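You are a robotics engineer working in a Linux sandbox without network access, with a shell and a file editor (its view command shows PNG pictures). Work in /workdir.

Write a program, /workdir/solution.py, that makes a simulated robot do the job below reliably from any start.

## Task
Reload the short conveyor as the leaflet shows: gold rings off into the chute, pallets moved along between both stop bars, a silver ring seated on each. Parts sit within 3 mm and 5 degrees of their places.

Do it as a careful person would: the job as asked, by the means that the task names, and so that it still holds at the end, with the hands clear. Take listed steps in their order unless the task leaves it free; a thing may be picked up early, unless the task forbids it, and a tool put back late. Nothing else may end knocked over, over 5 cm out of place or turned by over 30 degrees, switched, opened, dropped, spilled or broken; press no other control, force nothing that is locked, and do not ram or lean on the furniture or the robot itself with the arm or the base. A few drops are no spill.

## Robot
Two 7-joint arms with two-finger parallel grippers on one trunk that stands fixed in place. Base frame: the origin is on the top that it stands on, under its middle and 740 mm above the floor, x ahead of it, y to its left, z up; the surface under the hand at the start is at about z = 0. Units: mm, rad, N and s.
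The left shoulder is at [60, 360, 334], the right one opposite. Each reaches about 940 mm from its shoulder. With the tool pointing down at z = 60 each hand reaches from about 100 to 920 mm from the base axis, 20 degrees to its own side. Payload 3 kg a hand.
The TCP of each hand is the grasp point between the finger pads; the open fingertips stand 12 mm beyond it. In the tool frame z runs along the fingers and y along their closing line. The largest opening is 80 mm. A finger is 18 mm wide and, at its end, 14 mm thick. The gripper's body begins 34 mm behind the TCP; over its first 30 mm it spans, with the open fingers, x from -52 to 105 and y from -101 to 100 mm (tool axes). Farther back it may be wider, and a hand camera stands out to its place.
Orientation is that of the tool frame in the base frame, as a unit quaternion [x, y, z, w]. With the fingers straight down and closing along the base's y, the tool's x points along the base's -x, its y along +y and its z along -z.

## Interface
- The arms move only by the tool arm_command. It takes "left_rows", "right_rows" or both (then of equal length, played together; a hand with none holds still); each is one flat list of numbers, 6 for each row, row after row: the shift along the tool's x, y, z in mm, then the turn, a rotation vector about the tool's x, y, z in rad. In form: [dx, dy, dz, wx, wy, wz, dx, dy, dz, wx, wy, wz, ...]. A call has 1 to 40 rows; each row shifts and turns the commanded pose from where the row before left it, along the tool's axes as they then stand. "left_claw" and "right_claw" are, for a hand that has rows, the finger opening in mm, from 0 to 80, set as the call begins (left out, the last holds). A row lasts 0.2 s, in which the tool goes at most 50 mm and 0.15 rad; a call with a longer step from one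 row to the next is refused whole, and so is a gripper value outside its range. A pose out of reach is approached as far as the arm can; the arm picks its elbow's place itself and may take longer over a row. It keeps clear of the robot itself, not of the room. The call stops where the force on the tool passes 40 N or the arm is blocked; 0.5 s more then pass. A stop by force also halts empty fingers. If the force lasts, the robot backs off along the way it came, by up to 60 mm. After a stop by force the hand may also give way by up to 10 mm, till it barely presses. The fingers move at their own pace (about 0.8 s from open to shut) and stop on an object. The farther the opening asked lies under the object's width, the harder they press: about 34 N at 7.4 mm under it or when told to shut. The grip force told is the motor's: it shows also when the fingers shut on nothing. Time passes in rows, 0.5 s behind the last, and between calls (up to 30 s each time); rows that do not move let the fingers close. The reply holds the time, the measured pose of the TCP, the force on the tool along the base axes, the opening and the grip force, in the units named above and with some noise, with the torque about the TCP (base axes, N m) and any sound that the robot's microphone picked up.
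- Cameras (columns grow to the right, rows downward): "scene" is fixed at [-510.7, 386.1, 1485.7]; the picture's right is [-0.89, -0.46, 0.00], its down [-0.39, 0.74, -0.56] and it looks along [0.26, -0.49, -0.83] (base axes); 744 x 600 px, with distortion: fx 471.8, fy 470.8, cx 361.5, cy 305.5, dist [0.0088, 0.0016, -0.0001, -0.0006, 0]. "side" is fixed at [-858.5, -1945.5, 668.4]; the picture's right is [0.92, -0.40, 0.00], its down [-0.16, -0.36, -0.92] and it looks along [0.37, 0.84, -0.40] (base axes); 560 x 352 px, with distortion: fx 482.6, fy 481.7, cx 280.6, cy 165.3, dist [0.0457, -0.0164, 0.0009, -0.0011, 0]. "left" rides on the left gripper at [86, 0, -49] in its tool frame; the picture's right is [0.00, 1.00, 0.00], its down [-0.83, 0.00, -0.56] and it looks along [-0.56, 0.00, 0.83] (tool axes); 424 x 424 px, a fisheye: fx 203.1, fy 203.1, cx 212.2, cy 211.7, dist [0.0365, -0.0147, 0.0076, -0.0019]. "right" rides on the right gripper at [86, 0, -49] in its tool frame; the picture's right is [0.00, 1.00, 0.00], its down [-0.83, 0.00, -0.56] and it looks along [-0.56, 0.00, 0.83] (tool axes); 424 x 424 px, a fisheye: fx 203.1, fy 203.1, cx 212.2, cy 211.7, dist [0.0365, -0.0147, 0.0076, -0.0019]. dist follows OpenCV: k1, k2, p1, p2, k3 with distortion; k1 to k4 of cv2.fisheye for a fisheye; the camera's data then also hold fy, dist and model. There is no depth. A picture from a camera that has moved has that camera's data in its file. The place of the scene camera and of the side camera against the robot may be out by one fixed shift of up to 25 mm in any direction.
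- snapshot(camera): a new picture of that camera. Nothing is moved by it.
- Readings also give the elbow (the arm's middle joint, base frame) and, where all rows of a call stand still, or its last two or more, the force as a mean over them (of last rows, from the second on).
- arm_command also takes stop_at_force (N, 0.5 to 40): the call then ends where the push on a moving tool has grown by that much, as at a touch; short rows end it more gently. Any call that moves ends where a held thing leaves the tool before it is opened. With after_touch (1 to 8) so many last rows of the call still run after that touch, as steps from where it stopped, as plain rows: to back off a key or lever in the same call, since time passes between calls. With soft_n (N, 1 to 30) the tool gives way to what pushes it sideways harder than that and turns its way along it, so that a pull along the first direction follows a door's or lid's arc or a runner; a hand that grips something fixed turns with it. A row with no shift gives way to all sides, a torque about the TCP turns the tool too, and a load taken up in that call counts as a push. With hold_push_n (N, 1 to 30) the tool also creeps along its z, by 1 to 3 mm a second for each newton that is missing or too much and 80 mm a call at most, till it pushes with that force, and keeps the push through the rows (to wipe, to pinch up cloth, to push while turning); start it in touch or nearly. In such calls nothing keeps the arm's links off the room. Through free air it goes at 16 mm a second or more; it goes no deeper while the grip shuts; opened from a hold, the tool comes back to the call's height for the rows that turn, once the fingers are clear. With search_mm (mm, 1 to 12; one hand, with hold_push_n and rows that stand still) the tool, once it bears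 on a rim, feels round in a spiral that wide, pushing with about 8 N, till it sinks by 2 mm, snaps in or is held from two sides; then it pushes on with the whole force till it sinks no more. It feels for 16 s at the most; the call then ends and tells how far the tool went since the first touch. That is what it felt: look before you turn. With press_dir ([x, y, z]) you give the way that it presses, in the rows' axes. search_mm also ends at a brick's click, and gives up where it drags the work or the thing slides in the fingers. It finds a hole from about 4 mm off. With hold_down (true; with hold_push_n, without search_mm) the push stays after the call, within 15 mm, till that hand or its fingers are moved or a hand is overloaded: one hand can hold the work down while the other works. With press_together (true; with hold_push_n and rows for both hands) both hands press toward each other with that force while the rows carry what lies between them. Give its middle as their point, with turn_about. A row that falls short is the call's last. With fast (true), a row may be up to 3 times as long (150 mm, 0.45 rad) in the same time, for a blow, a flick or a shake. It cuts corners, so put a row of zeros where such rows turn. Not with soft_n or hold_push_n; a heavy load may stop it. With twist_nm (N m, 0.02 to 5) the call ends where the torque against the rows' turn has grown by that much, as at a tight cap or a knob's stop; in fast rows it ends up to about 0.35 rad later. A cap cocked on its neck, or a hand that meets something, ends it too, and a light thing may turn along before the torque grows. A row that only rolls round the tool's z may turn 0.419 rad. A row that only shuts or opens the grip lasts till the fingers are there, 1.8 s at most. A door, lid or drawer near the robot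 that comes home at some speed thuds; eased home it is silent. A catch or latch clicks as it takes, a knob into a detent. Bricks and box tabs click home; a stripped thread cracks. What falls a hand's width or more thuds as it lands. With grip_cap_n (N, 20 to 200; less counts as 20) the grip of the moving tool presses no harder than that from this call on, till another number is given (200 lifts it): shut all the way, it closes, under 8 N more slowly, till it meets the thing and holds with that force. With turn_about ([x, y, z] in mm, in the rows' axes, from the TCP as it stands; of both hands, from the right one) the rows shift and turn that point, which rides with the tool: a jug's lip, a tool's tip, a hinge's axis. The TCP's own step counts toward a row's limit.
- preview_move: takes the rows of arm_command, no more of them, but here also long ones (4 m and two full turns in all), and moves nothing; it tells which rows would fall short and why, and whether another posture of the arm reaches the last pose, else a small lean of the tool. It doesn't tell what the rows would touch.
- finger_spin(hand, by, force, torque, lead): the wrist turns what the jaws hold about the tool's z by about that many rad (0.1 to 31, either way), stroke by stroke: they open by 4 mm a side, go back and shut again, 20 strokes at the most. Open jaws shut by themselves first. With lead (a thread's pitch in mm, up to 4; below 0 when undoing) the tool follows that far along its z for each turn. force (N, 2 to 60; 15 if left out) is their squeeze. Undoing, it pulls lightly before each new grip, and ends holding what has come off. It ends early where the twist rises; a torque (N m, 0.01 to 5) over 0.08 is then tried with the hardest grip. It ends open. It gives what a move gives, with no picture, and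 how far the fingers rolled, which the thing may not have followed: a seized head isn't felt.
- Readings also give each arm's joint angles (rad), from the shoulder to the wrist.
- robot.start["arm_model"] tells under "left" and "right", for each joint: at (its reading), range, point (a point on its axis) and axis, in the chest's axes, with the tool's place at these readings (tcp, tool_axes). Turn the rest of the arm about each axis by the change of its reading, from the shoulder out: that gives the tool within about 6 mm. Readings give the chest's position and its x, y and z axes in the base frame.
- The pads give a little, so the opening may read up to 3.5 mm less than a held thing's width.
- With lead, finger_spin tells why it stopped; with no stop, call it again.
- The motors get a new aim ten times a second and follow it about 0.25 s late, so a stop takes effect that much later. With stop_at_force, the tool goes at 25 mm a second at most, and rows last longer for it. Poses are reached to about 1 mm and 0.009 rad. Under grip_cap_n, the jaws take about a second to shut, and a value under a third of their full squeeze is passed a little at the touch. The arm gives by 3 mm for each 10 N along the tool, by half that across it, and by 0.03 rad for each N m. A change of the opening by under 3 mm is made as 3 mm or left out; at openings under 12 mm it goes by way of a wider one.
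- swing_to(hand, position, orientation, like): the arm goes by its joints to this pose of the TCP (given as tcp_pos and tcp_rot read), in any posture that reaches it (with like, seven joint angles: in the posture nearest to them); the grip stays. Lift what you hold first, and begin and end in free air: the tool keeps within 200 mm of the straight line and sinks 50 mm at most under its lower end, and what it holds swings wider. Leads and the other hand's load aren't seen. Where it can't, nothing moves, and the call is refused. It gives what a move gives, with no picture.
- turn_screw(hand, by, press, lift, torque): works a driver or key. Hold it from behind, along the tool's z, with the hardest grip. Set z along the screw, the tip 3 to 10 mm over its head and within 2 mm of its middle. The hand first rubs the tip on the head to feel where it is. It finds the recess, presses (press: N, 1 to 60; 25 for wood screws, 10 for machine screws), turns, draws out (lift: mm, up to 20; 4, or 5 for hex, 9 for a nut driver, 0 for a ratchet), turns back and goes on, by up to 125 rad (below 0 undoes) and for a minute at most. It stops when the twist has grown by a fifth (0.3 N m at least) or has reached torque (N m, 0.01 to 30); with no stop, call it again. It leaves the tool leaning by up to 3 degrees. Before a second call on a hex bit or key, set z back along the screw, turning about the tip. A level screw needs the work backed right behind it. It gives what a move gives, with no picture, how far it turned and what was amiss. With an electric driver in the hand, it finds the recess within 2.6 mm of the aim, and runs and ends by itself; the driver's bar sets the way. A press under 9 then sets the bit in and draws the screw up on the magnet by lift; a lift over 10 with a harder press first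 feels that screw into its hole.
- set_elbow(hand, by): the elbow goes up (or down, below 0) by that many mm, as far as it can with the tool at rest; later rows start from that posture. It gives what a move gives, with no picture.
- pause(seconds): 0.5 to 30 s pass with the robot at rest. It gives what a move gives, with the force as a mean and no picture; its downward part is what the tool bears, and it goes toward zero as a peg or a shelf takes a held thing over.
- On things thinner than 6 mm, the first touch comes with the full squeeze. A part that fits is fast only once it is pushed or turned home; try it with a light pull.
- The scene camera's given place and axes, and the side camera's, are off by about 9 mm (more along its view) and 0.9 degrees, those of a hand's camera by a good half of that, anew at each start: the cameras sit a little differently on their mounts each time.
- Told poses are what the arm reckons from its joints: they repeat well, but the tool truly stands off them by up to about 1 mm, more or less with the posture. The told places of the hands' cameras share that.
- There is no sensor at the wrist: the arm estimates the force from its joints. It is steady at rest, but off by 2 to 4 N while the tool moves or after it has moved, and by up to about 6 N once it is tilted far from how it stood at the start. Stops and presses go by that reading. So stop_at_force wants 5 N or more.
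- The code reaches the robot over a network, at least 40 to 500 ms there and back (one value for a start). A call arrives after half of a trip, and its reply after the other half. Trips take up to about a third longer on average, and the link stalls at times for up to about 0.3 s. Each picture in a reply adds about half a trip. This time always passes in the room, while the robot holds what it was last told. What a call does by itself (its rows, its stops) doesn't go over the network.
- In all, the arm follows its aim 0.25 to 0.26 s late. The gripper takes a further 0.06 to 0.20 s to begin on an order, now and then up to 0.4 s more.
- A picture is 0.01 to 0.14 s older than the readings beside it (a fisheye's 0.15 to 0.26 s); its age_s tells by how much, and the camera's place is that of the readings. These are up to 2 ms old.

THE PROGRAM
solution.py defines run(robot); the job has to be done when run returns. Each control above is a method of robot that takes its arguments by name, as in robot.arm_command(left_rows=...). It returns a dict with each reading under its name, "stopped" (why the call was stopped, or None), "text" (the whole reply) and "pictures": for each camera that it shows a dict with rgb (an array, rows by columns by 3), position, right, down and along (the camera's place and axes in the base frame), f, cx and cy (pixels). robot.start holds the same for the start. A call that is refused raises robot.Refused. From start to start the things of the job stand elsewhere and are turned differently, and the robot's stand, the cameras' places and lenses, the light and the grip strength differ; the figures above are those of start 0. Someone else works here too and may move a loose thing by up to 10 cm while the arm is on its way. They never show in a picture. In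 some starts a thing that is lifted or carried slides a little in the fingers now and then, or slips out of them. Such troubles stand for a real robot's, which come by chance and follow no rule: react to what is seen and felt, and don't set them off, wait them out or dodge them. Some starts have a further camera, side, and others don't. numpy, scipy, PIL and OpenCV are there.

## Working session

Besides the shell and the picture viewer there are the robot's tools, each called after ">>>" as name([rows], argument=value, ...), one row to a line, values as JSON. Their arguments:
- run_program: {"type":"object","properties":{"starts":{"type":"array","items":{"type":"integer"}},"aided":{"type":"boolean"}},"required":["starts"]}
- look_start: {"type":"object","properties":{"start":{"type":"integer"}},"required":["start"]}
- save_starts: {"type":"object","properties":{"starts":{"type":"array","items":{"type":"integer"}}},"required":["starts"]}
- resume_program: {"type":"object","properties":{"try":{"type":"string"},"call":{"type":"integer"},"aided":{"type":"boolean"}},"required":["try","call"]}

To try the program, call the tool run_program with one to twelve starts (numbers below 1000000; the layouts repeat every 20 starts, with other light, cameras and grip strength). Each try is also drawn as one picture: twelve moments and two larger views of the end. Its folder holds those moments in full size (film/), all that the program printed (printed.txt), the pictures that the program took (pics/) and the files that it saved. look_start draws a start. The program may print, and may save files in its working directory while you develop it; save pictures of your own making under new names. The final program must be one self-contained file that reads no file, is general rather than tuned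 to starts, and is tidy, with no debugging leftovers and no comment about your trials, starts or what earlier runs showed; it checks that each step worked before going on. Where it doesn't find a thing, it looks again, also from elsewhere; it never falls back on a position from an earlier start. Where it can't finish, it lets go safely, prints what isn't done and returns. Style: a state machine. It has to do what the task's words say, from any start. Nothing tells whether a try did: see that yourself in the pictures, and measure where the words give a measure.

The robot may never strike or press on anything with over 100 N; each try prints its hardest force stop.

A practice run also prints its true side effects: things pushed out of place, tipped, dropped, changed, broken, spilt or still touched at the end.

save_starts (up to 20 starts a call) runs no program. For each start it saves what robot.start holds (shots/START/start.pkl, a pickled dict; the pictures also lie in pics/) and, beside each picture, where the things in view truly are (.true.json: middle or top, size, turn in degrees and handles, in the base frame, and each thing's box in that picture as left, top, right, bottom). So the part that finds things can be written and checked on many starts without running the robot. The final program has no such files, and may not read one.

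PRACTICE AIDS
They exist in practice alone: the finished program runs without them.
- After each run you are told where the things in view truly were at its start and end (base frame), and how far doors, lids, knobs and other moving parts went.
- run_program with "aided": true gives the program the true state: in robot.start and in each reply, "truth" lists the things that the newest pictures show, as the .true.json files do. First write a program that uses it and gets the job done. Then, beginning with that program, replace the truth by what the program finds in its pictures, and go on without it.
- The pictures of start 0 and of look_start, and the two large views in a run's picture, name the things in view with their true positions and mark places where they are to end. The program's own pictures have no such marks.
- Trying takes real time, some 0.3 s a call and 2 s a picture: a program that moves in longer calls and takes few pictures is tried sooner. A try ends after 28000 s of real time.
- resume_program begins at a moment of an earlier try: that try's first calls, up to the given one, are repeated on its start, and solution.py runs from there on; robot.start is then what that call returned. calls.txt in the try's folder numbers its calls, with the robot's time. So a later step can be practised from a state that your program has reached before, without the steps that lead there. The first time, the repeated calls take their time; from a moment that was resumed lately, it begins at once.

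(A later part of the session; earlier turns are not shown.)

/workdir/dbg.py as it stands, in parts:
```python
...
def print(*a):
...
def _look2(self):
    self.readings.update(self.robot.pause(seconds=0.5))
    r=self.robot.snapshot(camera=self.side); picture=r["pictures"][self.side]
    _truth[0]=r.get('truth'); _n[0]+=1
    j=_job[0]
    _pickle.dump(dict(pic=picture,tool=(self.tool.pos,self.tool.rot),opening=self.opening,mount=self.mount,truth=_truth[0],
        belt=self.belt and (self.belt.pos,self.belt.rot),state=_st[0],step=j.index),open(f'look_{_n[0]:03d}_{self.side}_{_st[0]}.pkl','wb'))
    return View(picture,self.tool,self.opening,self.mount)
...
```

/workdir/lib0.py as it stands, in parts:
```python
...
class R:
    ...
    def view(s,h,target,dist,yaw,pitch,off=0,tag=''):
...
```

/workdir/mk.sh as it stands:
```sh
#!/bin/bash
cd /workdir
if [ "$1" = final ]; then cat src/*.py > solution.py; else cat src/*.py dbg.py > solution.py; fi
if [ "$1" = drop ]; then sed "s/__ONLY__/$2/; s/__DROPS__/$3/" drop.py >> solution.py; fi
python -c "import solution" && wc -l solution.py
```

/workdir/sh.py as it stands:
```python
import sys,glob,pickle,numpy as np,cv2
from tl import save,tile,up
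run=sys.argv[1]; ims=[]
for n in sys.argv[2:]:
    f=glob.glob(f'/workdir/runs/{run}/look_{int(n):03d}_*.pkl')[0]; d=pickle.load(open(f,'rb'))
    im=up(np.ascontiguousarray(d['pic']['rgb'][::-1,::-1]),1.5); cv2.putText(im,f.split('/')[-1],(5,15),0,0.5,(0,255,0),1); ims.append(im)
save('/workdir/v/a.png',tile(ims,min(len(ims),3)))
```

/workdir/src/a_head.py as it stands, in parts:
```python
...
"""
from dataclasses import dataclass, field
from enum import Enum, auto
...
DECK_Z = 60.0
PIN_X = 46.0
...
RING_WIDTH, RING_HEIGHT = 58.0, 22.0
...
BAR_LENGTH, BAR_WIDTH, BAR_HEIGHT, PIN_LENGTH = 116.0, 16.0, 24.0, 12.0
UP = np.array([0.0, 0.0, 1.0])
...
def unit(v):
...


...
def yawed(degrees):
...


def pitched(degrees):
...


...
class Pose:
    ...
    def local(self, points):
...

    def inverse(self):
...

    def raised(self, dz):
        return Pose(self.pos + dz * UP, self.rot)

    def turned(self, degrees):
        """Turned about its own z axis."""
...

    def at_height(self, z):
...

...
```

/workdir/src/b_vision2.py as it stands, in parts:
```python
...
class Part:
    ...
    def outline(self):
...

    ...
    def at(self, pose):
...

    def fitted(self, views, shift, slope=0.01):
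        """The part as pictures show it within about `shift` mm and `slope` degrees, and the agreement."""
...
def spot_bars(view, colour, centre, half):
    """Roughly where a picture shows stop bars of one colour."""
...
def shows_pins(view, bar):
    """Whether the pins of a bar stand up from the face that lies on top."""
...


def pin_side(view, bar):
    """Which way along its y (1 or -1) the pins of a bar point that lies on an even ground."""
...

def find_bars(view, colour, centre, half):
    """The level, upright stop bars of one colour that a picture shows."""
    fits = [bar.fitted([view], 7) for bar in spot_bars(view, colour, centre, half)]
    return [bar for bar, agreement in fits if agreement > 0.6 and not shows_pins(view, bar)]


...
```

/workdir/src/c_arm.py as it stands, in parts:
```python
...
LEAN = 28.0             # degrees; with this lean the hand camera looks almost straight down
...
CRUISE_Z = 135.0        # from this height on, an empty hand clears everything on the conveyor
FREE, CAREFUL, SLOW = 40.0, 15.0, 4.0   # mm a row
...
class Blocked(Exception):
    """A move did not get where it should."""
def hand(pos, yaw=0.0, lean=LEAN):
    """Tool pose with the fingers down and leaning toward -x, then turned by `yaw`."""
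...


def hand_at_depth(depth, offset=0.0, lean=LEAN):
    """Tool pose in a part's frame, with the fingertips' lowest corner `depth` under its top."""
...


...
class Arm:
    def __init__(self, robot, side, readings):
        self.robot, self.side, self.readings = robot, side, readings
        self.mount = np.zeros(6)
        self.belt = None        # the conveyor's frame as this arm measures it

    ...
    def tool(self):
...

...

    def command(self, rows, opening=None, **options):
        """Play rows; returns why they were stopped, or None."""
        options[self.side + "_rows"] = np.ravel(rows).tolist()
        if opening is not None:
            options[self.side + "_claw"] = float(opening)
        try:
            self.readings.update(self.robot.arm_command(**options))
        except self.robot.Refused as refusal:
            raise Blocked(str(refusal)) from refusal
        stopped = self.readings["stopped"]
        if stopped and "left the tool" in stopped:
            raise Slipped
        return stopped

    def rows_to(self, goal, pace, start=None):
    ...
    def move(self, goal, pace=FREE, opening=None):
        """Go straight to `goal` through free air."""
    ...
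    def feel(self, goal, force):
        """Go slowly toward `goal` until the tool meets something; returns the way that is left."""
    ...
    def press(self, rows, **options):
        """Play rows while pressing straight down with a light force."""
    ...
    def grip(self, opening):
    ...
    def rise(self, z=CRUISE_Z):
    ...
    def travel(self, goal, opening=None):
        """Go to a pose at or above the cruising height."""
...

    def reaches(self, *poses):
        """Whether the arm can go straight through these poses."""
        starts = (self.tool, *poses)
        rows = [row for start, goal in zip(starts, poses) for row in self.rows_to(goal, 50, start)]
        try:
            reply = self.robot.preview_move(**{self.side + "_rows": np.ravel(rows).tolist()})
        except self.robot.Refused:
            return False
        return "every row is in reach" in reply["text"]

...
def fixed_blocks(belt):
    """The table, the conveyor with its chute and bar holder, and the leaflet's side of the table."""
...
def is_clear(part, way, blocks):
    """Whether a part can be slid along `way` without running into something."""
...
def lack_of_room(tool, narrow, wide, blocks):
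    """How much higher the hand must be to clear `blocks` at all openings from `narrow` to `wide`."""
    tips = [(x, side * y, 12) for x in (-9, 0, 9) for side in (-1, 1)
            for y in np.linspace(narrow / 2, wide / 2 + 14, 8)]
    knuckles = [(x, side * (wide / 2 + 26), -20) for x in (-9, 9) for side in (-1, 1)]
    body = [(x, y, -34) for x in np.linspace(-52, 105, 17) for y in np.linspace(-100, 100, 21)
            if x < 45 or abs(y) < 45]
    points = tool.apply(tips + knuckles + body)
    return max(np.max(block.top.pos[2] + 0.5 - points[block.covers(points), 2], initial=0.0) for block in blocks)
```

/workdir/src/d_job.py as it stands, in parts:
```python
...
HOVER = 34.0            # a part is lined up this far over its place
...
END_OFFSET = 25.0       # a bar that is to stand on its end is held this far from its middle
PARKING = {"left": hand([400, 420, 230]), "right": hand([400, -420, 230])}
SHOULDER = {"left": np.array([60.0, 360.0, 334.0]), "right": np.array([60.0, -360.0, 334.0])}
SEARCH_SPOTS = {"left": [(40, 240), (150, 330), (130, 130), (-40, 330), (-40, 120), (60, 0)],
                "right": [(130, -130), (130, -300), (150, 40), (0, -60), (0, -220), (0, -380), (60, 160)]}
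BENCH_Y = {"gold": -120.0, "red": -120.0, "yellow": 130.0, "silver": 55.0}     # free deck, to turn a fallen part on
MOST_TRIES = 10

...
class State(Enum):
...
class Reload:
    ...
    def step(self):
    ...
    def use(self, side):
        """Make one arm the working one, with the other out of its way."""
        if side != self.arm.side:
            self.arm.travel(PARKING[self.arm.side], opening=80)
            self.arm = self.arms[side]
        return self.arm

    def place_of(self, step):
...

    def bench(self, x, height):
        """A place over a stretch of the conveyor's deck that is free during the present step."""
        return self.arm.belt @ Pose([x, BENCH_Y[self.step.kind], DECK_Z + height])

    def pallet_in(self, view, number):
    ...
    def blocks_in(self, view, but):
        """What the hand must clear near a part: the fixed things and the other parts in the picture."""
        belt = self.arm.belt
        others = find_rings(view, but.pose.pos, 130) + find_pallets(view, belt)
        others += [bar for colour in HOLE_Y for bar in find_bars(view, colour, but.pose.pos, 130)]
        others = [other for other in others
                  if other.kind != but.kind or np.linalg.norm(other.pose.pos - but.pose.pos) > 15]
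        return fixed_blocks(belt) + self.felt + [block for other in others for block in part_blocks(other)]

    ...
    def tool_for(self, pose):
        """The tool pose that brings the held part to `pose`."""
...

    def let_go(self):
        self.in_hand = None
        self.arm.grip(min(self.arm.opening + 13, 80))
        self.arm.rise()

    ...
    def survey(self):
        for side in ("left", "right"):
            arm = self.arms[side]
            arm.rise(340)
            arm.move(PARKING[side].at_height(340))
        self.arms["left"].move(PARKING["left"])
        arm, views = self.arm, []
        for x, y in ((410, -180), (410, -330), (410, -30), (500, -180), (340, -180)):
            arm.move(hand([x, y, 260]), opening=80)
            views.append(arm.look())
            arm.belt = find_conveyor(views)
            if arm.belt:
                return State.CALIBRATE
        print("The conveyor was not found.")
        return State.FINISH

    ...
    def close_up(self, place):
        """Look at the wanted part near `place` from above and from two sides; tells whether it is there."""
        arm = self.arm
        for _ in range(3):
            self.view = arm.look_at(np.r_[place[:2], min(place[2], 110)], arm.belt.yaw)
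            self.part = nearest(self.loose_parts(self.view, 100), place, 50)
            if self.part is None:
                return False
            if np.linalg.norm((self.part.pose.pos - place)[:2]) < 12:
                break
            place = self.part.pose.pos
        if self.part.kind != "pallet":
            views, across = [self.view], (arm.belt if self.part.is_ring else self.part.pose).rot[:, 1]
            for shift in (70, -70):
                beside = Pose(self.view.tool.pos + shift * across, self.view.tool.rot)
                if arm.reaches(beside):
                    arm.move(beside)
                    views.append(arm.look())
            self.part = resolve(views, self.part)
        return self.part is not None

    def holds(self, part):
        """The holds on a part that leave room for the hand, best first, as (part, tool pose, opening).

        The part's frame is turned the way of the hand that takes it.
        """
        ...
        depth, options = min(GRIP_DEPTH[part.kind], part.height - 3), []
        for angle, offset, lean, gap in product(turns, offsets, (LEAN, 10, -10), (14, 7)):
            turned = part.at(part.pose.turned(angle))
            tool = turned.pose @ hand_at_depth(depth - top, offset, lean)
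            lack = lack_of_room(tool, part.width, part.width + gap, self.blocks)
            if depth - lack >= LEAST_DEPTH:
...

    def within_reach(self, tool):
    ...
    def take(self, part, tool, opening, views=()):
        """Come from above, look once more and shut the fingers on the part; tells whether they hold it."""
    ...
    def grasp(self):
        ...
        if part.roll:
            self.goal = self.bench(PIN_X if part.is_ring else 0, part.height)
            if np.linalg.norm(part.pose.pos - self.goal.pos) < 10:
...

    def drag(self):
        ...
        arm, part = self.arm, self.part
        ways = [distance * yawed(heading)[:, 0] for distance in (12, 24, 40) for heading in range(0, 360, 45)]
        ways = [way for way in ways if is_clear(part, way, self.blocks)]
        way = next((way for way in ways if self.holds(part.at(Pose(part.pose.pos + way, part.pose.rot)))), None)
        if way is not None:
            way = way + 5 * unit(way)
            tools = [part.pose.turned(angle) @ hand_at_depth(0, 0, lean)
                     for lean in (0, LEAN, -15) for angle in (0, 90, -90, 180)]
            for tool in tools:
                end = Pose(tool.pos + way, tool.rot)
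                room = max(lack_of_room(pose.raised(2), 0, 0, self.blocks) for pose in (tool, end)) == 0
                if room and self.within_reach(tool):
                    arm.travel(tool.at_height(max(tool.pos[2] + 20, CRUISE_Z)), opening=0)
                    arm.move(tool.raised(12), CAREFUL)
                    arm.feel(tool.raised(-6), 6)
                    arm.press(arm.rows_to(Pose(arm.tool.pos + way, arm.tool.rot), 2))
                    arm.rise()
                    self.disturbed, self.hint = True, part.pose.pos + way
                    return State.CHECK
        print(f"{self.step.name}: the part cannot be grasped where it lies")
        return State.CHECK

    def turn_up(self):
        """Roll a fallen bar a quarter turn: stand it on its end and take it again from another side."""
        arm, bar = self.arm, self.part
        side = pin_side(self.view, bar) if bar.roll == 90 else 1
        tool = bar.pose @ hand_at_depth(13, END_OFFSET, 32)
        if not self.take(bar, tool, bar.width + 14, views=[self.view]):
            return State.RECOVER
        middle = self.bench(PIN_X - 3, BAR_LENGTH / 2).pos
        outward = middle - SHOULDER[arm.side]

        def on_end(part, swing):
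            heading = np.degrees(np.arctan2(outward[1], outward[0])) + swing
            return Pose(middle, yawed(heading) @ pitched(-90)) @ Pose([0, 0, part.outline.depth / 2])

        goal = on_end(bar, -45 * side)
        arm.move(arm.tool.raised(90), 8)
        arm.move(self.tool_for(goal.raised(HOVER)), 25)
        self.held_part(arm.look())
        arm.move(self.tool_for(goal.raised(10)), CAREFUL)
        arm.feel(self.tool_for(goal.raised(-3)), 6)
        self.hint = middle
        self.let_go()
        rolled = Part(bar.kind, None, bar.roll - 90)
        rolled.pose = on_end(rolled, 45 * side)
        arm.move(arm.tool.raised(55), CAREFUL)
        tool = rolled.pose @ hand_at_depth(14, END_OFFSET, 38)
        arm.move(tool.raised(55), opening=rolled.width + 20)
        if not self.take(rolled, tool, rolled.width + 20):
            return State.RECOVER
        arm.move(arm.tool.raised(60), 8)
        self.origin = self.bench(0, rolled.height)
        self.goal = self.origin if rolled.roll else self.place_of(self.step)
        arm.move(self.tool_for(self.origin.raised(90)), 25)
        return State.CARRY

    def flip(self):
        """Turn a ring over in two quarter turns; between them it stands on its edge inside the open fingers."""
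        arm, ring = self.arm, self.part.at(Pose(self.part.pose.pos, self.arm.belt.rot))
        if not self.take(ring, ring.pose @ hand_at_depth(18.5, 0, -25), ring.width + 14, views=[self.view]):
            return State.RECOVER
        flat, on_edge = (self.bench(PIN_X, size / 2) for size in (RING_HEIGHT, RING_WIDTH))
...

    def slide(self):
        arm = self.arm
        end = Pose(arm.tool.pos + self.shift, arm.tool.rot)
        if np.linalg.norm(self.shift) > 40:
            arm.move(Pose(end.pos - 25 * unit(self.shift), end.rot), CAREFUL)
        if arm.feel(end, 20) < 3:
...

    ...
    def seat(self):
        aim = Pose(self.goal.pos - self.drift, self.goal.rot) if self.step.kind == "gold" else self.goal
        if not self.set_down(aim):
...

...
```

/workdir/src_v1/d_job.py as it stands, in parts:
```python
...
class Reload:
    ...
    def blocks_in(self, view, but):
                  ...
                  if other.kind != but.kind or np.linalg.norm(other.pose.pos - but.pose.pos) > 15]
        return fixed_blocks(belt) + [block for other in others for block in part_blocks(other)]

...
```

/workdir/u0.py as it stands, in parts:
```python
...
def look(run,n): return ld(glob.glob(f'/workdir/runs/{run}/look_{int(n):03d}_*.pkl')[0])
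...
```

```bash
cd /workdir && python - <<'EOF'
def rep(a,b):
    global s
    assert s.count(a)==1,(s.count(a),a)
    s=s.replace(a,b)
p='src/a_head.py'; s=open(p).read()
rep('from dataclasses import','from contextlib import suppress\nfrom dataclasses import')
open(p,'w').write(s)

p='src/c_arm.py'; s=open(p).read()
rep('''        self.mount = np.zeros(6)
''','''        self.shoulder = np.array([60.0, 360.0 if side == "left" else -360.0, 334.0])
        self.parking = hand([400, self.shoulder[1] * 7 / 6, 230])
        self.easy_posture = list(readings[side + "_joint angles"])
        self.mount = np.zeros(6)
''')
rep('''    def reaches(self, *poses):
''','''    def park(self):
        """Take the empty hand out of the way; out of a twisted posture the arm goes by its joints."""
        with suppress(Blocked):
            self.rise(self.parking.pos[2])
        if self.reaches(self.parking):
            self.move(self.parking, opening=80)
        else:
            self.call("swing_to", hand=self.side, position=self.parking.pos.tolist(), like=self.easy_posture,
                      orientation=Rotation.from_matrix(self.parking.rot).as_quat().tolist())

    def heading_to(self, place):
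        """Of the way from the shoulder to a place, in degrees."""
        x, y, _ = place - self.shoulder
        return np.degrees(np.arctan2(y, x))

    def reaches(self, *poses):
''')
rep('''    def command(self, rows, opening=None, **options):
''','''    def call(self, control, **arguments):
        try:
            self.readings.update(getattr(self.robot, control)(**arguments))
        except self.robot.Refused as refusal:
            raise Blocked(str(refusal)) from refusal

    def command(self, rows, opening=None, **options):
''')
rep('''        try:
            self.readings.update(self.robot.arm_command(**options))
        except self.robot.Refused as refusal:
            raise Blocked(str(refusal)) from refusal
        stopped =''','''        self.call("arm_command", **options)
        stopped =''')
rep('''        self.readings.update(self.robot.pause(seconds=0.5))
''','''        self.call("pause", seconds=0.5)
''')
open(p,'w').write(s)

p='src/d_job.py'; s=open(p).read()
rep('''PARKING = {"left": hand([400, 420, 230]), "right": hand([400, -420, 230])}
SHOULDER = {"left": np.array([60.0, 360.0, 334.0]), "right": np.array([60.0, -360.0, 334.0])}
''','')
rep('"yellow": 130.0, "silver": 55.0}','"yellow": 115.0, "silver": 115.0}')
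rep('''            self.arm.travel(PARKING[self.arm.side], opening=80)
            self.arm = self''','''            self.arm.park()
            self.arm = self''')
rep('''            arm.move(PARKING[side].at_height(340))
        self.arms["left"].move(PARKING["left"])
''','''            arm.move(arm.parking.at_height(340))
        self.arms["left"].park()
''')
rep('''            self.let_go()
        self.arm.rise()
        return State.SURVEY''','''            self.let_go()
        self.arm.park()
        return State.SURVEY''')
rep('''        self.arm.travel(PARKING[self.arm.side], opening=80)
        return State.END''','''        self.arm.park()
        return State.END''')
rep('''    def bench(self, x, height):
        """A place over a stretch of the conveyor's deck that is free during the present step."""
        return self.arm.belt @ Pose([x, BENCH_Y[self.step.kind], DECK_Z + height])
''','''    def bench(self, on_rail, height):
        """A place over a stretch of the conveyor's deck that is free during the present step."""
        return self.arm.belt @ Pose([PIN_X - 2 if on_rail else 8, BENCH_Y[self.step.kind], DECK_Z + height])
''')
rep("self.bench(PIN_X if part.is_ring else 0, part.height)","self.bench(part.is_ring, part.height)")
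rep('''    def let_go(self):
        self.in_hand = None
        self.arm.grip(min(self.arm.opening + 13, 80))
''','''    def let_go(self, gap=13):
        self.in_hand = None
        self.arm.grip(min(self.arm.opening + gap, 80))
''')
a=s.index('    def turn_up(self):'); b=s.index('    def slide(self):')
s=s[:a]+'''    def turn_up(self):
        """Roll a fallen bar a quarter turn: stand it on its end and take it again from another side."""
        arm, bar, hold = self.arm, self.part, hand_at_depth(12, END_OFFSET, 62)
        swing = 45 * (pin_side(self.view, bar) if bar.roll == 90 else 1)
        middle = self.bench(True, BAR_LENGTH / 2).pos
        heading, past_pins = arm.heading_to(middle), 70

        def on_end(part, side):
            return Pose(middle, yawed(heading + side) @ pitched(-90)) @ Pose([0, 0, part.outline.depth / 2])

        if not self.take(bar, bar.pose @ hold, bar.width + 14, views=[self.view]):
            return State.RECOVER
        arm.move(arm.tool.raised(90), 8)
        standing = self.tool_for(on_end(bar, -swing))
        arm.move(standing.raised(HOVER), 25)
        arm.move(standing.raised(12), CAREFUL)
        arm.feel(standing.raised(-3), 6)
        self.hint = middle
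        self.let_go(past_pins - bar.width)
        arm.move(arm.tool.raised(60), CAREFUL)
        arm.move(hand(arm.tool.pos, heading, 20))

        bar = Part(bar.kind, None, bar.roll - 90)
        bar.pose = on_end(bar, swing)
        arm.move((bar.pose @ hold).raised(60))
        if not self.take(bar, bar.pose @ hold, past_pins):
            return State.RECOVER
        arm.move(arm.tool.raised(40), 8)
        self.origin = self.bench(False, bar.height)
        self.goal = self.origin if bar.roll else self.place_of(self.step)
        arm.move(self.tool_for(self.origin.raised(90)), 25)
        return State.CARRY

    def flip(self):
        """Turn a ring over in two stages; between them it stands on its edge inside the eased fingers."""
        arm, ring = self.arm, self.part
        ring = ring.at(Pose(ring.pose.pos, yawed(arm.heading_to(ring.pose.pos) / 2)))
        if not self.take(ring, ring.pose @ hand_at_depth(18, -5, -20), ring.width + 14, views=[self.view]):
            return State.RECOVER
        base = self.part.pose.raised(-RING_HEIGHT)
        self.hint = base.pos
        self.tip_over(base, RING_WIDTH, RING_HEIGHT, 80)
        arm.move(base @ hand([-5, 0, RING_WIDTH / 2 + 2], 0, -24), SLOW)
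        arm.grip(0)
        if arm.opening < RING_WIDTH - 5:
            return State.RECOVER
        self.tip_over(base, RING_HEIGHT, RING_WIDTH, 72)
        self.let_go()
        return State.CHECK

    def tip_over(self, base, length, height, degrees):
        """Turn the held ring in the air and set it back on `base`, so that it settles on its next side."""
        arm = self.arm
        edge, new_edge = base @ Pose([length / 2, 0, 0]), base @ Pose([-height / 2, 0, 0], pitched(degrees))
        down = new_edge @ edge.inverse() @ arm.tool
        arm.move(arm.tool.raised(35), 8)
        arm.move(down.raised(15), CAREFUL)
        arm.feel(down.raised(-1), 6)
        self.in_hand = None
        arm.grip(RING_WIDTH + 7)

'''+s[b:]
open(p,'w').write(s)
EOF
grep -n "PARKING\|SHOULDER" src/*.py dbg.py drop.py; ./mk.sh drop "(3,)" 2
```

```text
1470 solution.py
```

>>> run_program(starts=[7,10], aided=true)

```text
start 7: the program ran to its end; ended at 306 s after 272 calls; force stops 0; side effects: none; picture: runs/016_start7/film.png
truly, at the start (base frame, mm): gold hub ring middle [308.0, 125.0, 98.0], turned 180.0 degrees; small pallet middle [308.0, 125.0, 71.0], turned -90.0 degrees; silver hub ring middle [474.0, -160.0, 15.0], turned 174.0 degrees; gold hub ring middle [308.0, 235.0, 98.0], turned 180.0 degrees; small pallet middle [308.0, 235.0, 71.0], turned -90.0 degrees; silver hub ring middle [464.0, -249.0, 15.0], turned 174.0 degrees; gold hub ring middle [308.0, 345.0, 98.0], turned 180.0 degrees; small pallet middle [308.0, 345.0, 71.0], turned -90.0 degrees; silver hub ring middle [454.0, -339.0, 15.0], turned 174.0 degrees; red stop bar middle [468.0, 68.0, 24.0], turned -90.0 degrees; yellow stop bar middle [468.0, 12.0, 24.0],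 turned -90.0 degrees; blank tray middle [464.0, -249.0, 6.0], turned -96.0 degrees; conveyor leaflet middle [642.0, 10.0, 133.0], turned -90.0 degrees; accordion spring middle [362.0, -469.0, 15.0], turned -90.0 degrees; accordion spring middle [318.0, -469.0, 15.0], turned -90.0 degrees
truly, at the end (base frame, mm): gold hub ring middle [306.0, 125.0, 98.0], turned 180.0 degrees; small pallet middle [306.0, 125.0, 71.0], turned -90.0 degrees; silver hub ring middle [474.0, -160.0, 15.0], turned 174.0 degrees; gold hub ring middle [308.0, 235.0, 98.0], turned 180.0 degrees; small pallet middle [308.0, 235.0, 71.0], turned -90.0 degrees; silver hub ring middle [464.0, -249.0, 15.0], turned 174.0 degrees; gold hub ring middle [308.0, 345.0, 98.0], turned 180.0 degrees; small pallet middle [308.0, 345.0, 71.0], turned -90.0 degrees; silver hub ring middle [454.0, -339.0, 15.0], turned 174.0 degrees; red stop bar middle [308.0, -335.0, 66.0], turned -90.0 degrees; yellow stop bar middle [468.0, 12.0, 24.0], turned -89.0 degrees; accordion spring middle [362.0, -469.0, 15.0], turned -90.0 degrees; accordion spring middle [318.0, -469.0, 15.0], turned -90.0 degrees; accordion spring middle [362.0, -513.0, 15.0], turned -90.0 degrees; accordion spring middle [318.0, -513.0, 15.0], turned -90.0 degrees; accordion spring middle [274.0, -469.0, 15.0], turned -90.0 degrees
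red stop bar into its holes: the part slipped out
red stop bar into its holes: the part slipped out
The conveyor is reloaded.

start 10: the program ran to its end; ended at 420 s after 384 calls; force stops 0; side effects: none; picture: runs/016_start10/film.png
truly, at the start (base frame, mm): gold hub ring middle [308.0, 175.0, 98.0], turned 180.0 degrees; small pallet middle [308.0, 175.0, 71.0], turned -90.0 degrees; silver hub ring middle [469.0, -128.0, 15.0], turned -180.0 degrees; gold hub ring middle [308.0, 285.0, 98.0], turned 180.0 degrees; small pallet middle [308.0, 285.0, 71.0], turned -90.0 degrees; silver hub ring middle [470.0, -218.0, 15.0], turned -180.0 degrees; gold hub ring middle [308.0, 395.0, 98.0], turned 180.0 degrees; small pallet middle [308.0, 395.0, 71.0], turned -90.0 degrees; silver hub ring middle [470.0, -308.0, 15.0], turned -180.0 degrees; red stop bar middle [468.0, 118.0, 24.0], turned -90.0 degrees; yellow stop bar middle [468.0, 62.0, 24.0], turned -90.0 degrees; conveyor leaflet middle [642.0, 60.0, 133.0], turned -90.0 degrees; blank tray middle [470.0, -218.0, 6.0], turned -90.0 degrees; accordion spring middle [362.0, -419.0, 15.0], turned -90.0 degrees
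truly, at the end (base frame, mm): gold hub ring middle [308.0, 175.0, 98.0], turned 180.0 degrees; small pallet middle [308.0, 175.0, 71.0], turned -90.0 degrees; silver hub ring middle [469.0, -128.0, 15.0], turned -180.0 degrees; gold hub ring middle [308.0, 285.0, 98.0], turned 180.0 degrees; small pallet middle [308.0, 285.0, 71.0], turned -90.0 degrees; silver hub ring middle [470.0, -218.0, 15.0], turned -180.0 degrees; gold hub ring middle [308.0, 395.0, 98.0], turned 180.0 degrees; small pallet middle [308.0, 395.0, 71.0], turned -90.0 degrees; silver hub ring middle [470.0, -308.0, 15.0], turned -180.0 degrees; red stop bar middle [493.0, 109.0, 26.0], turned -11.0 degrees; yellow stop bar middle [468.0, 62.0, 24.0], turned -91.0 degrees; accordion spring middle [362.0, -419.0, 15.0], turned -90.0 degrees; accordion spring middle [362.0, -463.0, 15.0], turned -90.0 degrees; accordion spring middle [318.0, -419.0, 15.0], turned -90.0 degrees; accordion spring middle [318.0, -463.0, 15.0], turned -90.0 degrees; clutch roller middle [362.0, -507.0, 15.0], turned -180.0 degrees
red stop bar into its holes: the part slipped out
red stop bar into its holes: the part slipped out
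red stop bar into its holes: the part cannot be grasped where it lies
red stop bar into its holes: the part cannot be grasped where it lies
red stop bar into its holes: the part cannot be grasped where it lies
red stop bar into its holes: the part cannot be grasped where it lies
Not done: red stop bar into its holes
```

```bash
cd /workdir && for s in 7 10; do echo == $s; cat runs/016_start$s/log.txt | cut -c1-150 | tail -n +7 | grep -v "check 0 -> FIND\|recover\|carry 0 -> SEAT" | head -50; done
```

```text
== 7
      DROP leg 1 u 0.53 at [ 91.5  27.9 145.8]
red stop bar into its holes: the part slipped out
[116] find 0 -> GRASP L26 red [111.8  63.5  33.7] tilt 0 yaw 56 roll 90 ERR [ -6.    2.9 -10.8] tt 90
[128] grasp 0 -> DRAG L26 red [111.8  63.5  33.7] tilt 0 yaw 56 roll 90 ERR [ -6.    2.9 -10.8] tt 90 tcp-top [ 92.7 -41.2 101.7] w 80.0
      feel 6 left [ 0.1 -0.2  7.1] F [2.4, 0.5, 0.2] stop
      press {} moved [16.5  1.9 -0.3] F [-2.3, -1.9, 9.1]
[128] drag 0 -> CHECK L26 
[149] find 0 -> GRASP L31 red [128.3  65.6  33.9] tilt 0 yaw 55 roll 90 ERR [ -5.4   3.  -10.7] tt 90
      feel 12 left [2.5 0.4 1.4] F [4.3, -2.4, 5.3] 
[161] grasp 0 -> CARRY L32 red [128.3  65.7  33.4] tilt 0 yaw 55 roll 90 ERR [ -5.4   3.1 -11.1] tt 90 tcp-top [0.4 0.3 3.7] w 23.8
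      held moved [ 0.   0.  -0.6] tilt 0.2 over goal [-0.5 -0.2 33.8] ERR [ -0.5   6.3 -11.8] tt 90 w 23.8
[183] seat 0 -> CHECK L33 
[196] find 0 -> GRASP L38 red [   9.3 -120.4   75.3] tilt 0 yaw 0 roll 90 ERR [ -0.7   6.2 -11.2] tt 90
[208] grasp 0 -> TURN_UP L38 red [   9.3 -120.4   75.3] tilt 0 yaw 0 roll 90 ERR [ -0.7   6.2 -11.2] tt 90 tcp-top [ 38.1 -70.2  60. ] w 79.8
      feel 6 left [ 0.7 -0.9  2.8] F [0.9, -0.9, -1.1] stop
[208] turn_up 0 -> CARRY L40 red [  32.8 -121.   117.4] tilt 90 yaw 86 roll 0 ERR [-17.2   0.5 -19.1] tt 90
      DROP leg 1 u 0.49 at [  29.8 -220.2  149.3]
red stop bar into its holes: the part slipped out
[265] find 0 -> GRASP L45 red [   4.1 -231.7   95.4] tilt 0 yaw 0 roll 0 ERR [-0.1 -0.1 -1.1] tt 0
[276] grasp 0 -> CARRY L46 red [   3.9 -231.7   95.5] tilt 0 yaw 0 roll 0 ERR [-0.2 -0.2 -1. ] tt 0 tcp-top [-0.2 -0.3 -1.5] w 15.7
      held moved [0.  0.  0.3] tilt 0.1 over goal [-0.2  0.4 34.1] ERR [-0.5 -0.  -1.4] tt 0 w 15.7
      feel 8 left [0.6 0.3 1.9] F [2.6, -1.3, 1.3] stop
[288] seat 0 -> CHECK L47 
[298] check 0 -> CHECK L48 miss [ 0.5  0.1 -0.8] tilt 0.0 ERR [-0.8 -0.3 -1.4] tt 0
[300] check 0 -> FINISH L49 miss [ 0.3  0.1 -0.8] tilt 0.0 ERR [-1.  -0.4 -1.3] tt 0
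[303] finish 0 -> END L49 
The conveyor is reloaded.
== 10
      DROP leg 0 u 0.63 at [160.1  58.1 100.3]
red stop bar into its holes: the part slipped out
[113] find 0 -> GRASP L26 red [156.2  54.1  48.6] tilt 7 yaw -6 roll 0 ERR [-3.1  0.2 -1. ] tt 7
[125] grasp 0 -> CARRY L27 red [156.1  54.   48.6] tilt 7 yaw -6 roll 0 ERR [-3.1  0.2 -1.1] tt 7 tcp-top [ 0.7 -0.7 -1.7] w 15.6
      DROP leg 0 u 0.73 at [157.6  54.3 115.4]
red stop bar into its holes: the part slipped out
[156] find 0 -> GRASP L32 red [156.1  29.1  33.7] tilt 0 yaw -7 roll 90 ERR [ -1.1  -5.8 -10.9] tt 90
[169] grasp 0 -> DRAG L32 red [156.1  29.1  33.7] tilt 0 yaw -7 roll 90 ERR [ -1.1  -5.8 -10.9] tt 90 tcp-top [ 27.7 -67.5 101.9] w 80.1
      feel 6 left [0.4 0.5 7.3] F [0.3, 0.3, 1.4] stop
      press {} moved [11.9 11.8 -0.2] F [-2.9, -4.2, 9.8]
[169] drag 0 -> CHECK L32 
[185] find 0 -> GRASP L37 red [168.4  41.1  34.2] tilt 0 yaw -7 roll 90 ERR [ -1.8  -5.8 -10.5] tt 90
      feel 12 left [ 0.7  0.6 21.9] F [-0.9, 0.3, 0.9] stop
      feel 12 left [ 0.8  0.5 21.7] F [-0.7, 0.6, 2.0] stop
[198] grasp 0 -> RECOVER L38 red [168.4  41.1  33.9] tilt 0 yaw -7 roll 90 ERR [ -1.8  -5.8 -10.7] tt 90 tcp-top [ 0.8  0.5 23.5] w 38.5
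[219] find 0 -> GRASP L43 red [168.4  41.1  33.7] tilt 0 yaw -7 roll 90 ERR [ -1.8  -5.8 -11. ] tt 90
      feel 12 left [0.8 0.1 5.7] F [1.2, -0.2, 1.9] stop
      feel 12 left [0.5 0.6 5.4] F [1.1, 0.1, 0.4] stop
[231] grasp 0 -> RECOVER L44 red [168.6  41.   34. ] tilt 0 yaw -7 roll 90 ERR [ -1.6  -5.9 -10.6] tt 90 tcp-top [-24.3   3.6   7.2] w 38.5
[251] find 0 -> GRASP L49 red [168.4  40.9  33.9] tilt 0 yaw -7 roll 90 ERR [ -1.8  -6.  -10.7] tt 90
      feel 12 left [-0.4  0.8 20.1] F [0.6, 0.7, 1.5] stop
      feel 12 left [-0.2  0.3 20.1] F [1.0, 1.4, 1.8] stop
[264] grasp 0 -> RECOVER L50 red [168.4  41.1  33.7] tilt 0 yaw -7 roll 90 ERR [ -1.9  -5.8 -10.9] tt 90 tcp-top [24.7 -2.7 22.2] w 37.7
[284] find 0 -> GRASP L55 red [168.5  41.   33.7] tilt 0 yaw -7 roll 90 ERR [ -1.7  -5.9 -10.9] tt 90
[296] grasp 0 -> DRAG L55 red [168.5  41.   33.7] tilt 0 yaw -7 roll 90 ERR [ -1.7  -5.9 -10.9] tt 90 tcp-top [ 30.1 -70.4 103.6] w 79.8
      feel 6 left [-0.4  0.6  7.3] F [1.1, 0.1, 1.2] stop
      press {} moved [16.4  1.1  0. ] F [-4.3, -0.6, 11.3]
[296] drag 0 -> CHECK L55 
[311] find 0 -> GRASP L60 red [184.9  42.5  33.7] tilt 0 yaw -5 roll 90 ERR [ -1.3  -6.4 -11. ] tt 90
[324] grasp 0 -> DRAG L60 red [184.9  42.5  33.7] tilt 0 yaw -5 roll 90 ERR [ -1.3  -6.4 -11. ] tt 90 tcp-top [ 31.5 -68.5 101.2] w 80.1
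red stop bar into its holes: the part cannot be grasped where it lies
[324] drag 0 -> CHECK L60 
[329] find 0 -> GRASP L65 red [185.1  42.5  33.9] tilt 0 yaw -5 roll 90 ERR [ -1.1  -6.4 -10.7] tt 90
[343] grasp 0 -> DRAG L65 red [185.1  42.5  33.9] tilt 0 yaw -5 roll 90 ERR [ -1.1  -6.4 -10.7] tt 90 tcp-top [ 31.4 -68.  101.5] w 80.1
red stop bar into its holes: the part cannot be grasped where it lies
[343] drag 0 -> CHECK L65 
[348] find 0 -> GRASP L70 red [184.9  42.5  33.7] tilt 0 yaw -5 roll 90 ERR [ -1.3  -6.4 -11. ] tt 90
      feel 12 left [ 0.1  0.6 22.1] F [-0.1, 0.3, 0.7] stop
      feel 12 left [ 0.4  0.8 22. ] F [-0.2, -0.7, 0.9] stop
[360] grasp 0 -> RECOVER L71 red [185.   42.5  33.8] tilt 0 yaw -5 roll 90 ERR [ -1.2  -6.4 -10.9] tt 90 tcp-top [25.3 -1.3 22.4] w 38.5
[382] find 0 -> GRASP L76 red [184.8  42.6  34.4] tilt 0 yaw -5 roll 90 ERR [ -1.4  -6.3 -10.2] tt 90
[394] grasp 0 -> DRAG L76 red [184.8  42.6  34.4] tilt 0 yaw -5 roll 90 ERR [ -1.4  -6.3 -10.2] tt 90 tcp-top [ 31.1 -68.9 100.5] w 80.1
red stop bar into its holes: the part cannot be grasped where it lies
[394] drag 0 -> CHECK L76 
[399] find 0 -> GRASP L81 red [184.9  42.6  33.7] tilt 0 yaw -5 roll 90 ERR [ -1.3  -6.3 -10.9] tt 90
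[412] grasp 0 -> DRAG L81 red [184.9  42.6  33.7] tilt 0 yaw -5 roll 90 ERR [ -1.3  -6.3 -10.9] tt 90 tcp-top [ 31.4 -69.6 102.7] w 80.1
red stop bar into its holes: the part cannot be grasped where it lies
[412] drag 0 -> CHECK L81 
[412] check 0 -> FINISH L82 
[416] finish 0 -> END L82 
```

```bash
cd /workdir && python sh.py 016_start10 35 38 58 && cat > u7.py <<'EOF'
from u0 import *
for run,n in (('016_start10',30),('016_start10',35),('016_start10',58),('014_start10',24),('016_start7',24)):
    v=look(run,n); c=v.camera.pos
    for b in spot_bars(v,'yellow',c,130):
        p,a=b.fitted([v],7); print(n,v.belt.local(b.pose.pos),v.belt.local(p.pose.pos),round(p.pose.yaw),round(a,2),shows_pins(v,p))
EOF
python u7.py
```

```text
30 [161.    2.3  40.3] [160.3   0.8  41.3] -1 1.0 False
35 [-61.3 160.   16.6] [-73.5 165.1   3.7] -89 0.24 True
35 [160.5   2.1  41.1] [160.2   1.6  42.3] -1 0.6 False
58 [161.7   2.9  41.8] [161.1   1.5  42. ] 0 0.69 False
24 [159.3   2.7  41.4] [159.3  -0.5  41.6] -1 0.6 False
24 [160.2   4.2  40. ] [160.4   1.7  40.8] 1 0.8 False
```

View /workdir/v/a.png

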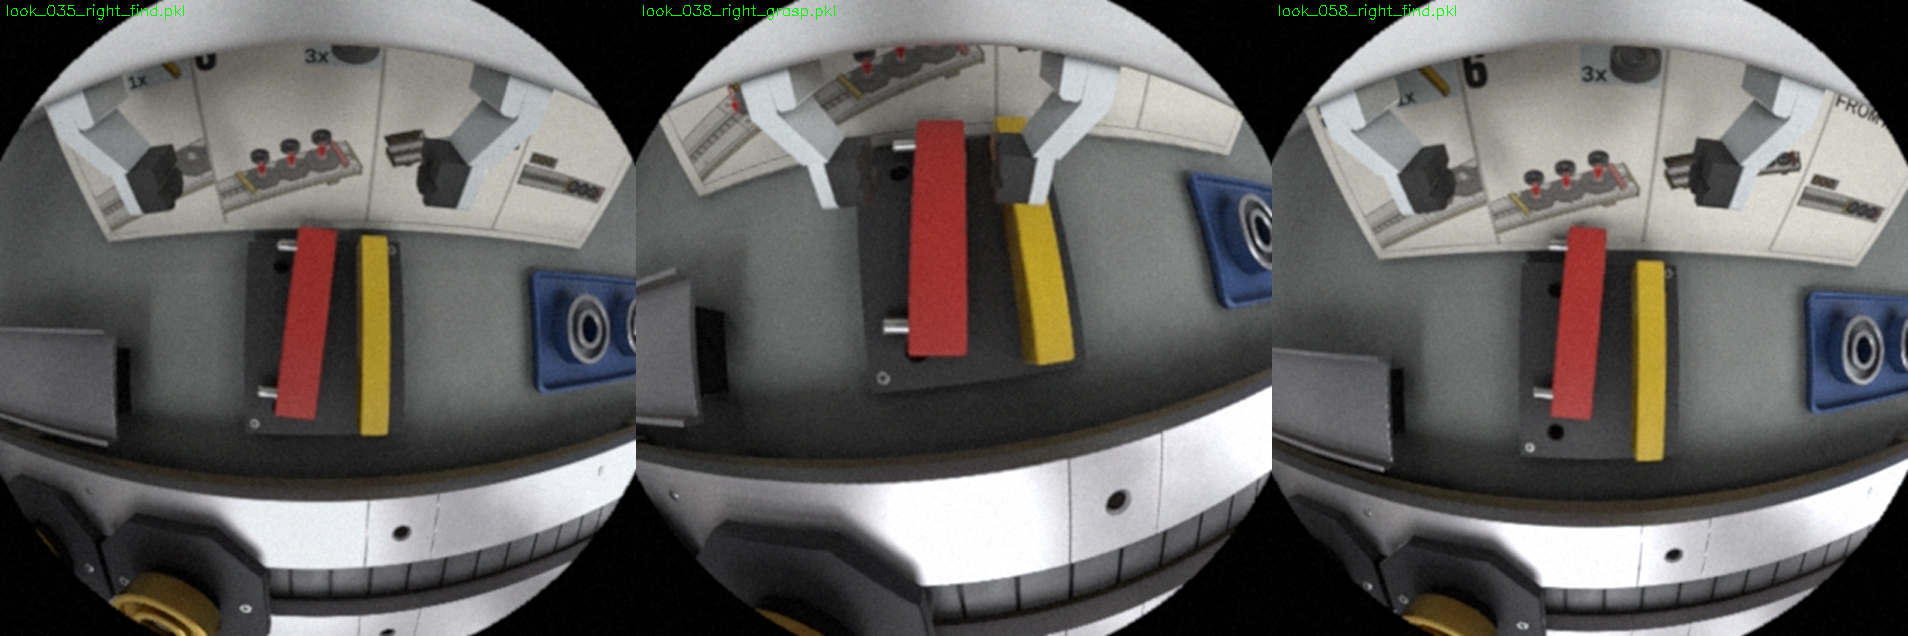

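```bash
cd /workdir && python - <<'EOF'
def rep(a,b):
    global s
    assert s.count(a)==1,(s.count(a),a)
    s=s.replace(a,b)
p='src/c_arm.py'; s=open(p).read()
rep('''    knuckles = [(x, side * (wide / 2 + 26), -20) for x in (-9, 9) for side in (-1, 1)]
''','''    knuckles = [(x, side * (wide / 2 + y), z) for x in (-9, 9) for side in (-1, 1) for y, z in ((17, 0), (26, -20))]
''')
open(p,'w').write(s)
p='src/b_vision2.py'; s=open(p).read()
rep('''def find_bars(view, colour, centre, half):''','''def find_bars(view, colour, centre, half, least=0.6):''')
rep('''if agreement > 0.6 and not shows_pins''','''if agreement > least and not shows_pins''')
open(p,'w').write(s)
p='src/d_job.py'; s=open(p).read()
rep('MOST_TRIES = 10','MOST_TRIES = 15')
rep("find_bars(view, colour, but.pose.pos, 130)]","find_bars(view, colour, but.pose.pos, 130, least=0.3)]")
rep("fixed_blocks(belt) + self.felt + [block","fixed_blocks(belt) + [block")
rep("def holds(self, part):","def holds(self, part, gaps=(14, 7)):")
rep("(LEAN, 10, -10), (14, 7)):","(LEAN, 10, -10), gaps):")
rep("part.width + gap, self.blocks)","part.width + gap, self.blocks + self.felt)")
rep('''        ways = [distance * yawed(heading)[:, 0] for distance in (12, 24, 40) for heading in range(0, 360, 45)]
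        ways = [way for way in ways if is_clear(part, way, self.blocks)]
        way = next((way for way in ways if self.holds(part.at(Pose(part.pose.pos + way, part.pose.rot)))), None)
        if way is not None:
            way = way + 5 * unit(way)
            tools = [part.pose.turned(angle) @ hand_at_depth(0, 0, lean)
                     for lean in (0, LEAN, -15) for angle in (0, 90, -90, 180)]
            for tool in tools:
                end = Pose(tool.pos + way, tool.rot)
                room = max(lack_of_room(pose.raised(2), 0, 0, self.blocks) for pose in (tool, end)) == 0
                if room and self.within_reach(tool):
                    arm.travel(tool.at_height(max(tool.pos[2] + 20, CRUISE_Z)), opening=0)
                    arm.move(tool.raised(12), CAREFUL)
                    arm.feel(tool.raised(-6), 6)
                    arm.press(arm.rows_to(Pose(arm.tool.pos + way, arm.tool.rot), 2))
                    arm.rise()
                    self.disturbed, self.hint = True, part.pose.pos + way
                    return State.CHECK
''','''        ways = [distance * yawed(heading)[:, 0] for distance in (15, 28, 45) for heading in range(0, 360, 45)]
        ways = (way for way in ways if is_clear(part, way, self.blocks)
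                and self.holds(part.at(part.pose.shifted(way)), gaps=(22,)))
        tools = [part.pose.turned(angle) @ hand_at_depth(0, 0, lean)
                 for lean in (0, LEAN, -15) for angle in (0, 90, -90, 180)]
        for way in ways:
            for tool in tools:
                lack = max(lack_of_room(pose.raised(2), 0, 0, self.blocks) for pose in (tool, tool.shifted(way)))
                if lack == 0 and self.within_reach(tool):
                    arm.travel(tool.at_height(max(tool.pos[2] + 20, CRUISE_Z)), opening=0)
                    arm.move(tool.raised(12), CAREFUL)
                    arm.feel(tool.raised(-6), 6)
                    arm.press(arm.rows_to(arm.tool.shifted(way), 2))
                    arm.rise()
                    self.disturbed, self.hint, self.felt = True, part.pose.pos + way, []
                    return State.CHECK
''')
rep('''cannot be grasped where it lies")
        return State.CHECK''','''cannot be grasped where it lies")
        self.felt = []
        return State.CHECK''')
rep("Pose(self.view.tool.pos + shift * across, self.view.tool.rot)","self.view.tool.shifted(shift * across)")
rep("Pose(arm.tool.pos + self.shift, arm.tool.rot)","arm.tool.shifted(self.shift)")
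rep("Pose(end.pos - 25 * unit(self.shift), end.rot)","end.shifted(-25 * unit(self.shift))")
rep("Pose(self.goal.pos - self.drift, self.goal.rot)","self.goal.shifted(-self.drift)")
open(p,'w').write(s)
p='src/a_head.py'; s=open(p).read()
rep('''    def raised(self, dz):
        return Pose(self.pos + dz * UP, self.rot)
''','''    def shifted(self, way):
        return Pose(self.pos + way, self.rot)

    def raised(self, dz):
        return self.shifted(dz * UP)
''')
open(p,'w').write(s)
EOF
cat > lg.sh <<'EOF'
#!/bin/bash
# compact log view
for d in /workdir/runs/$1_*; do echo "== $d"; cat $d/log.txt | tail -n +4 | grep -v "check [0-9]* -> FIND L[0-9]* $\|recover\|carry [0-9]* -> SEAT\|slipped out\|seat [0-9]* -> CHECK\|held moved\|finish\|feel 8 left .\{0,14\} [012]\.[0-9]\]" | sed 's/  */ /g' | cut -c1-${2:-135}; done
EOF
chmod +x lg.sh; ./mk.sh drop "(3,)" 2
```

```text
1472 solution.py
```

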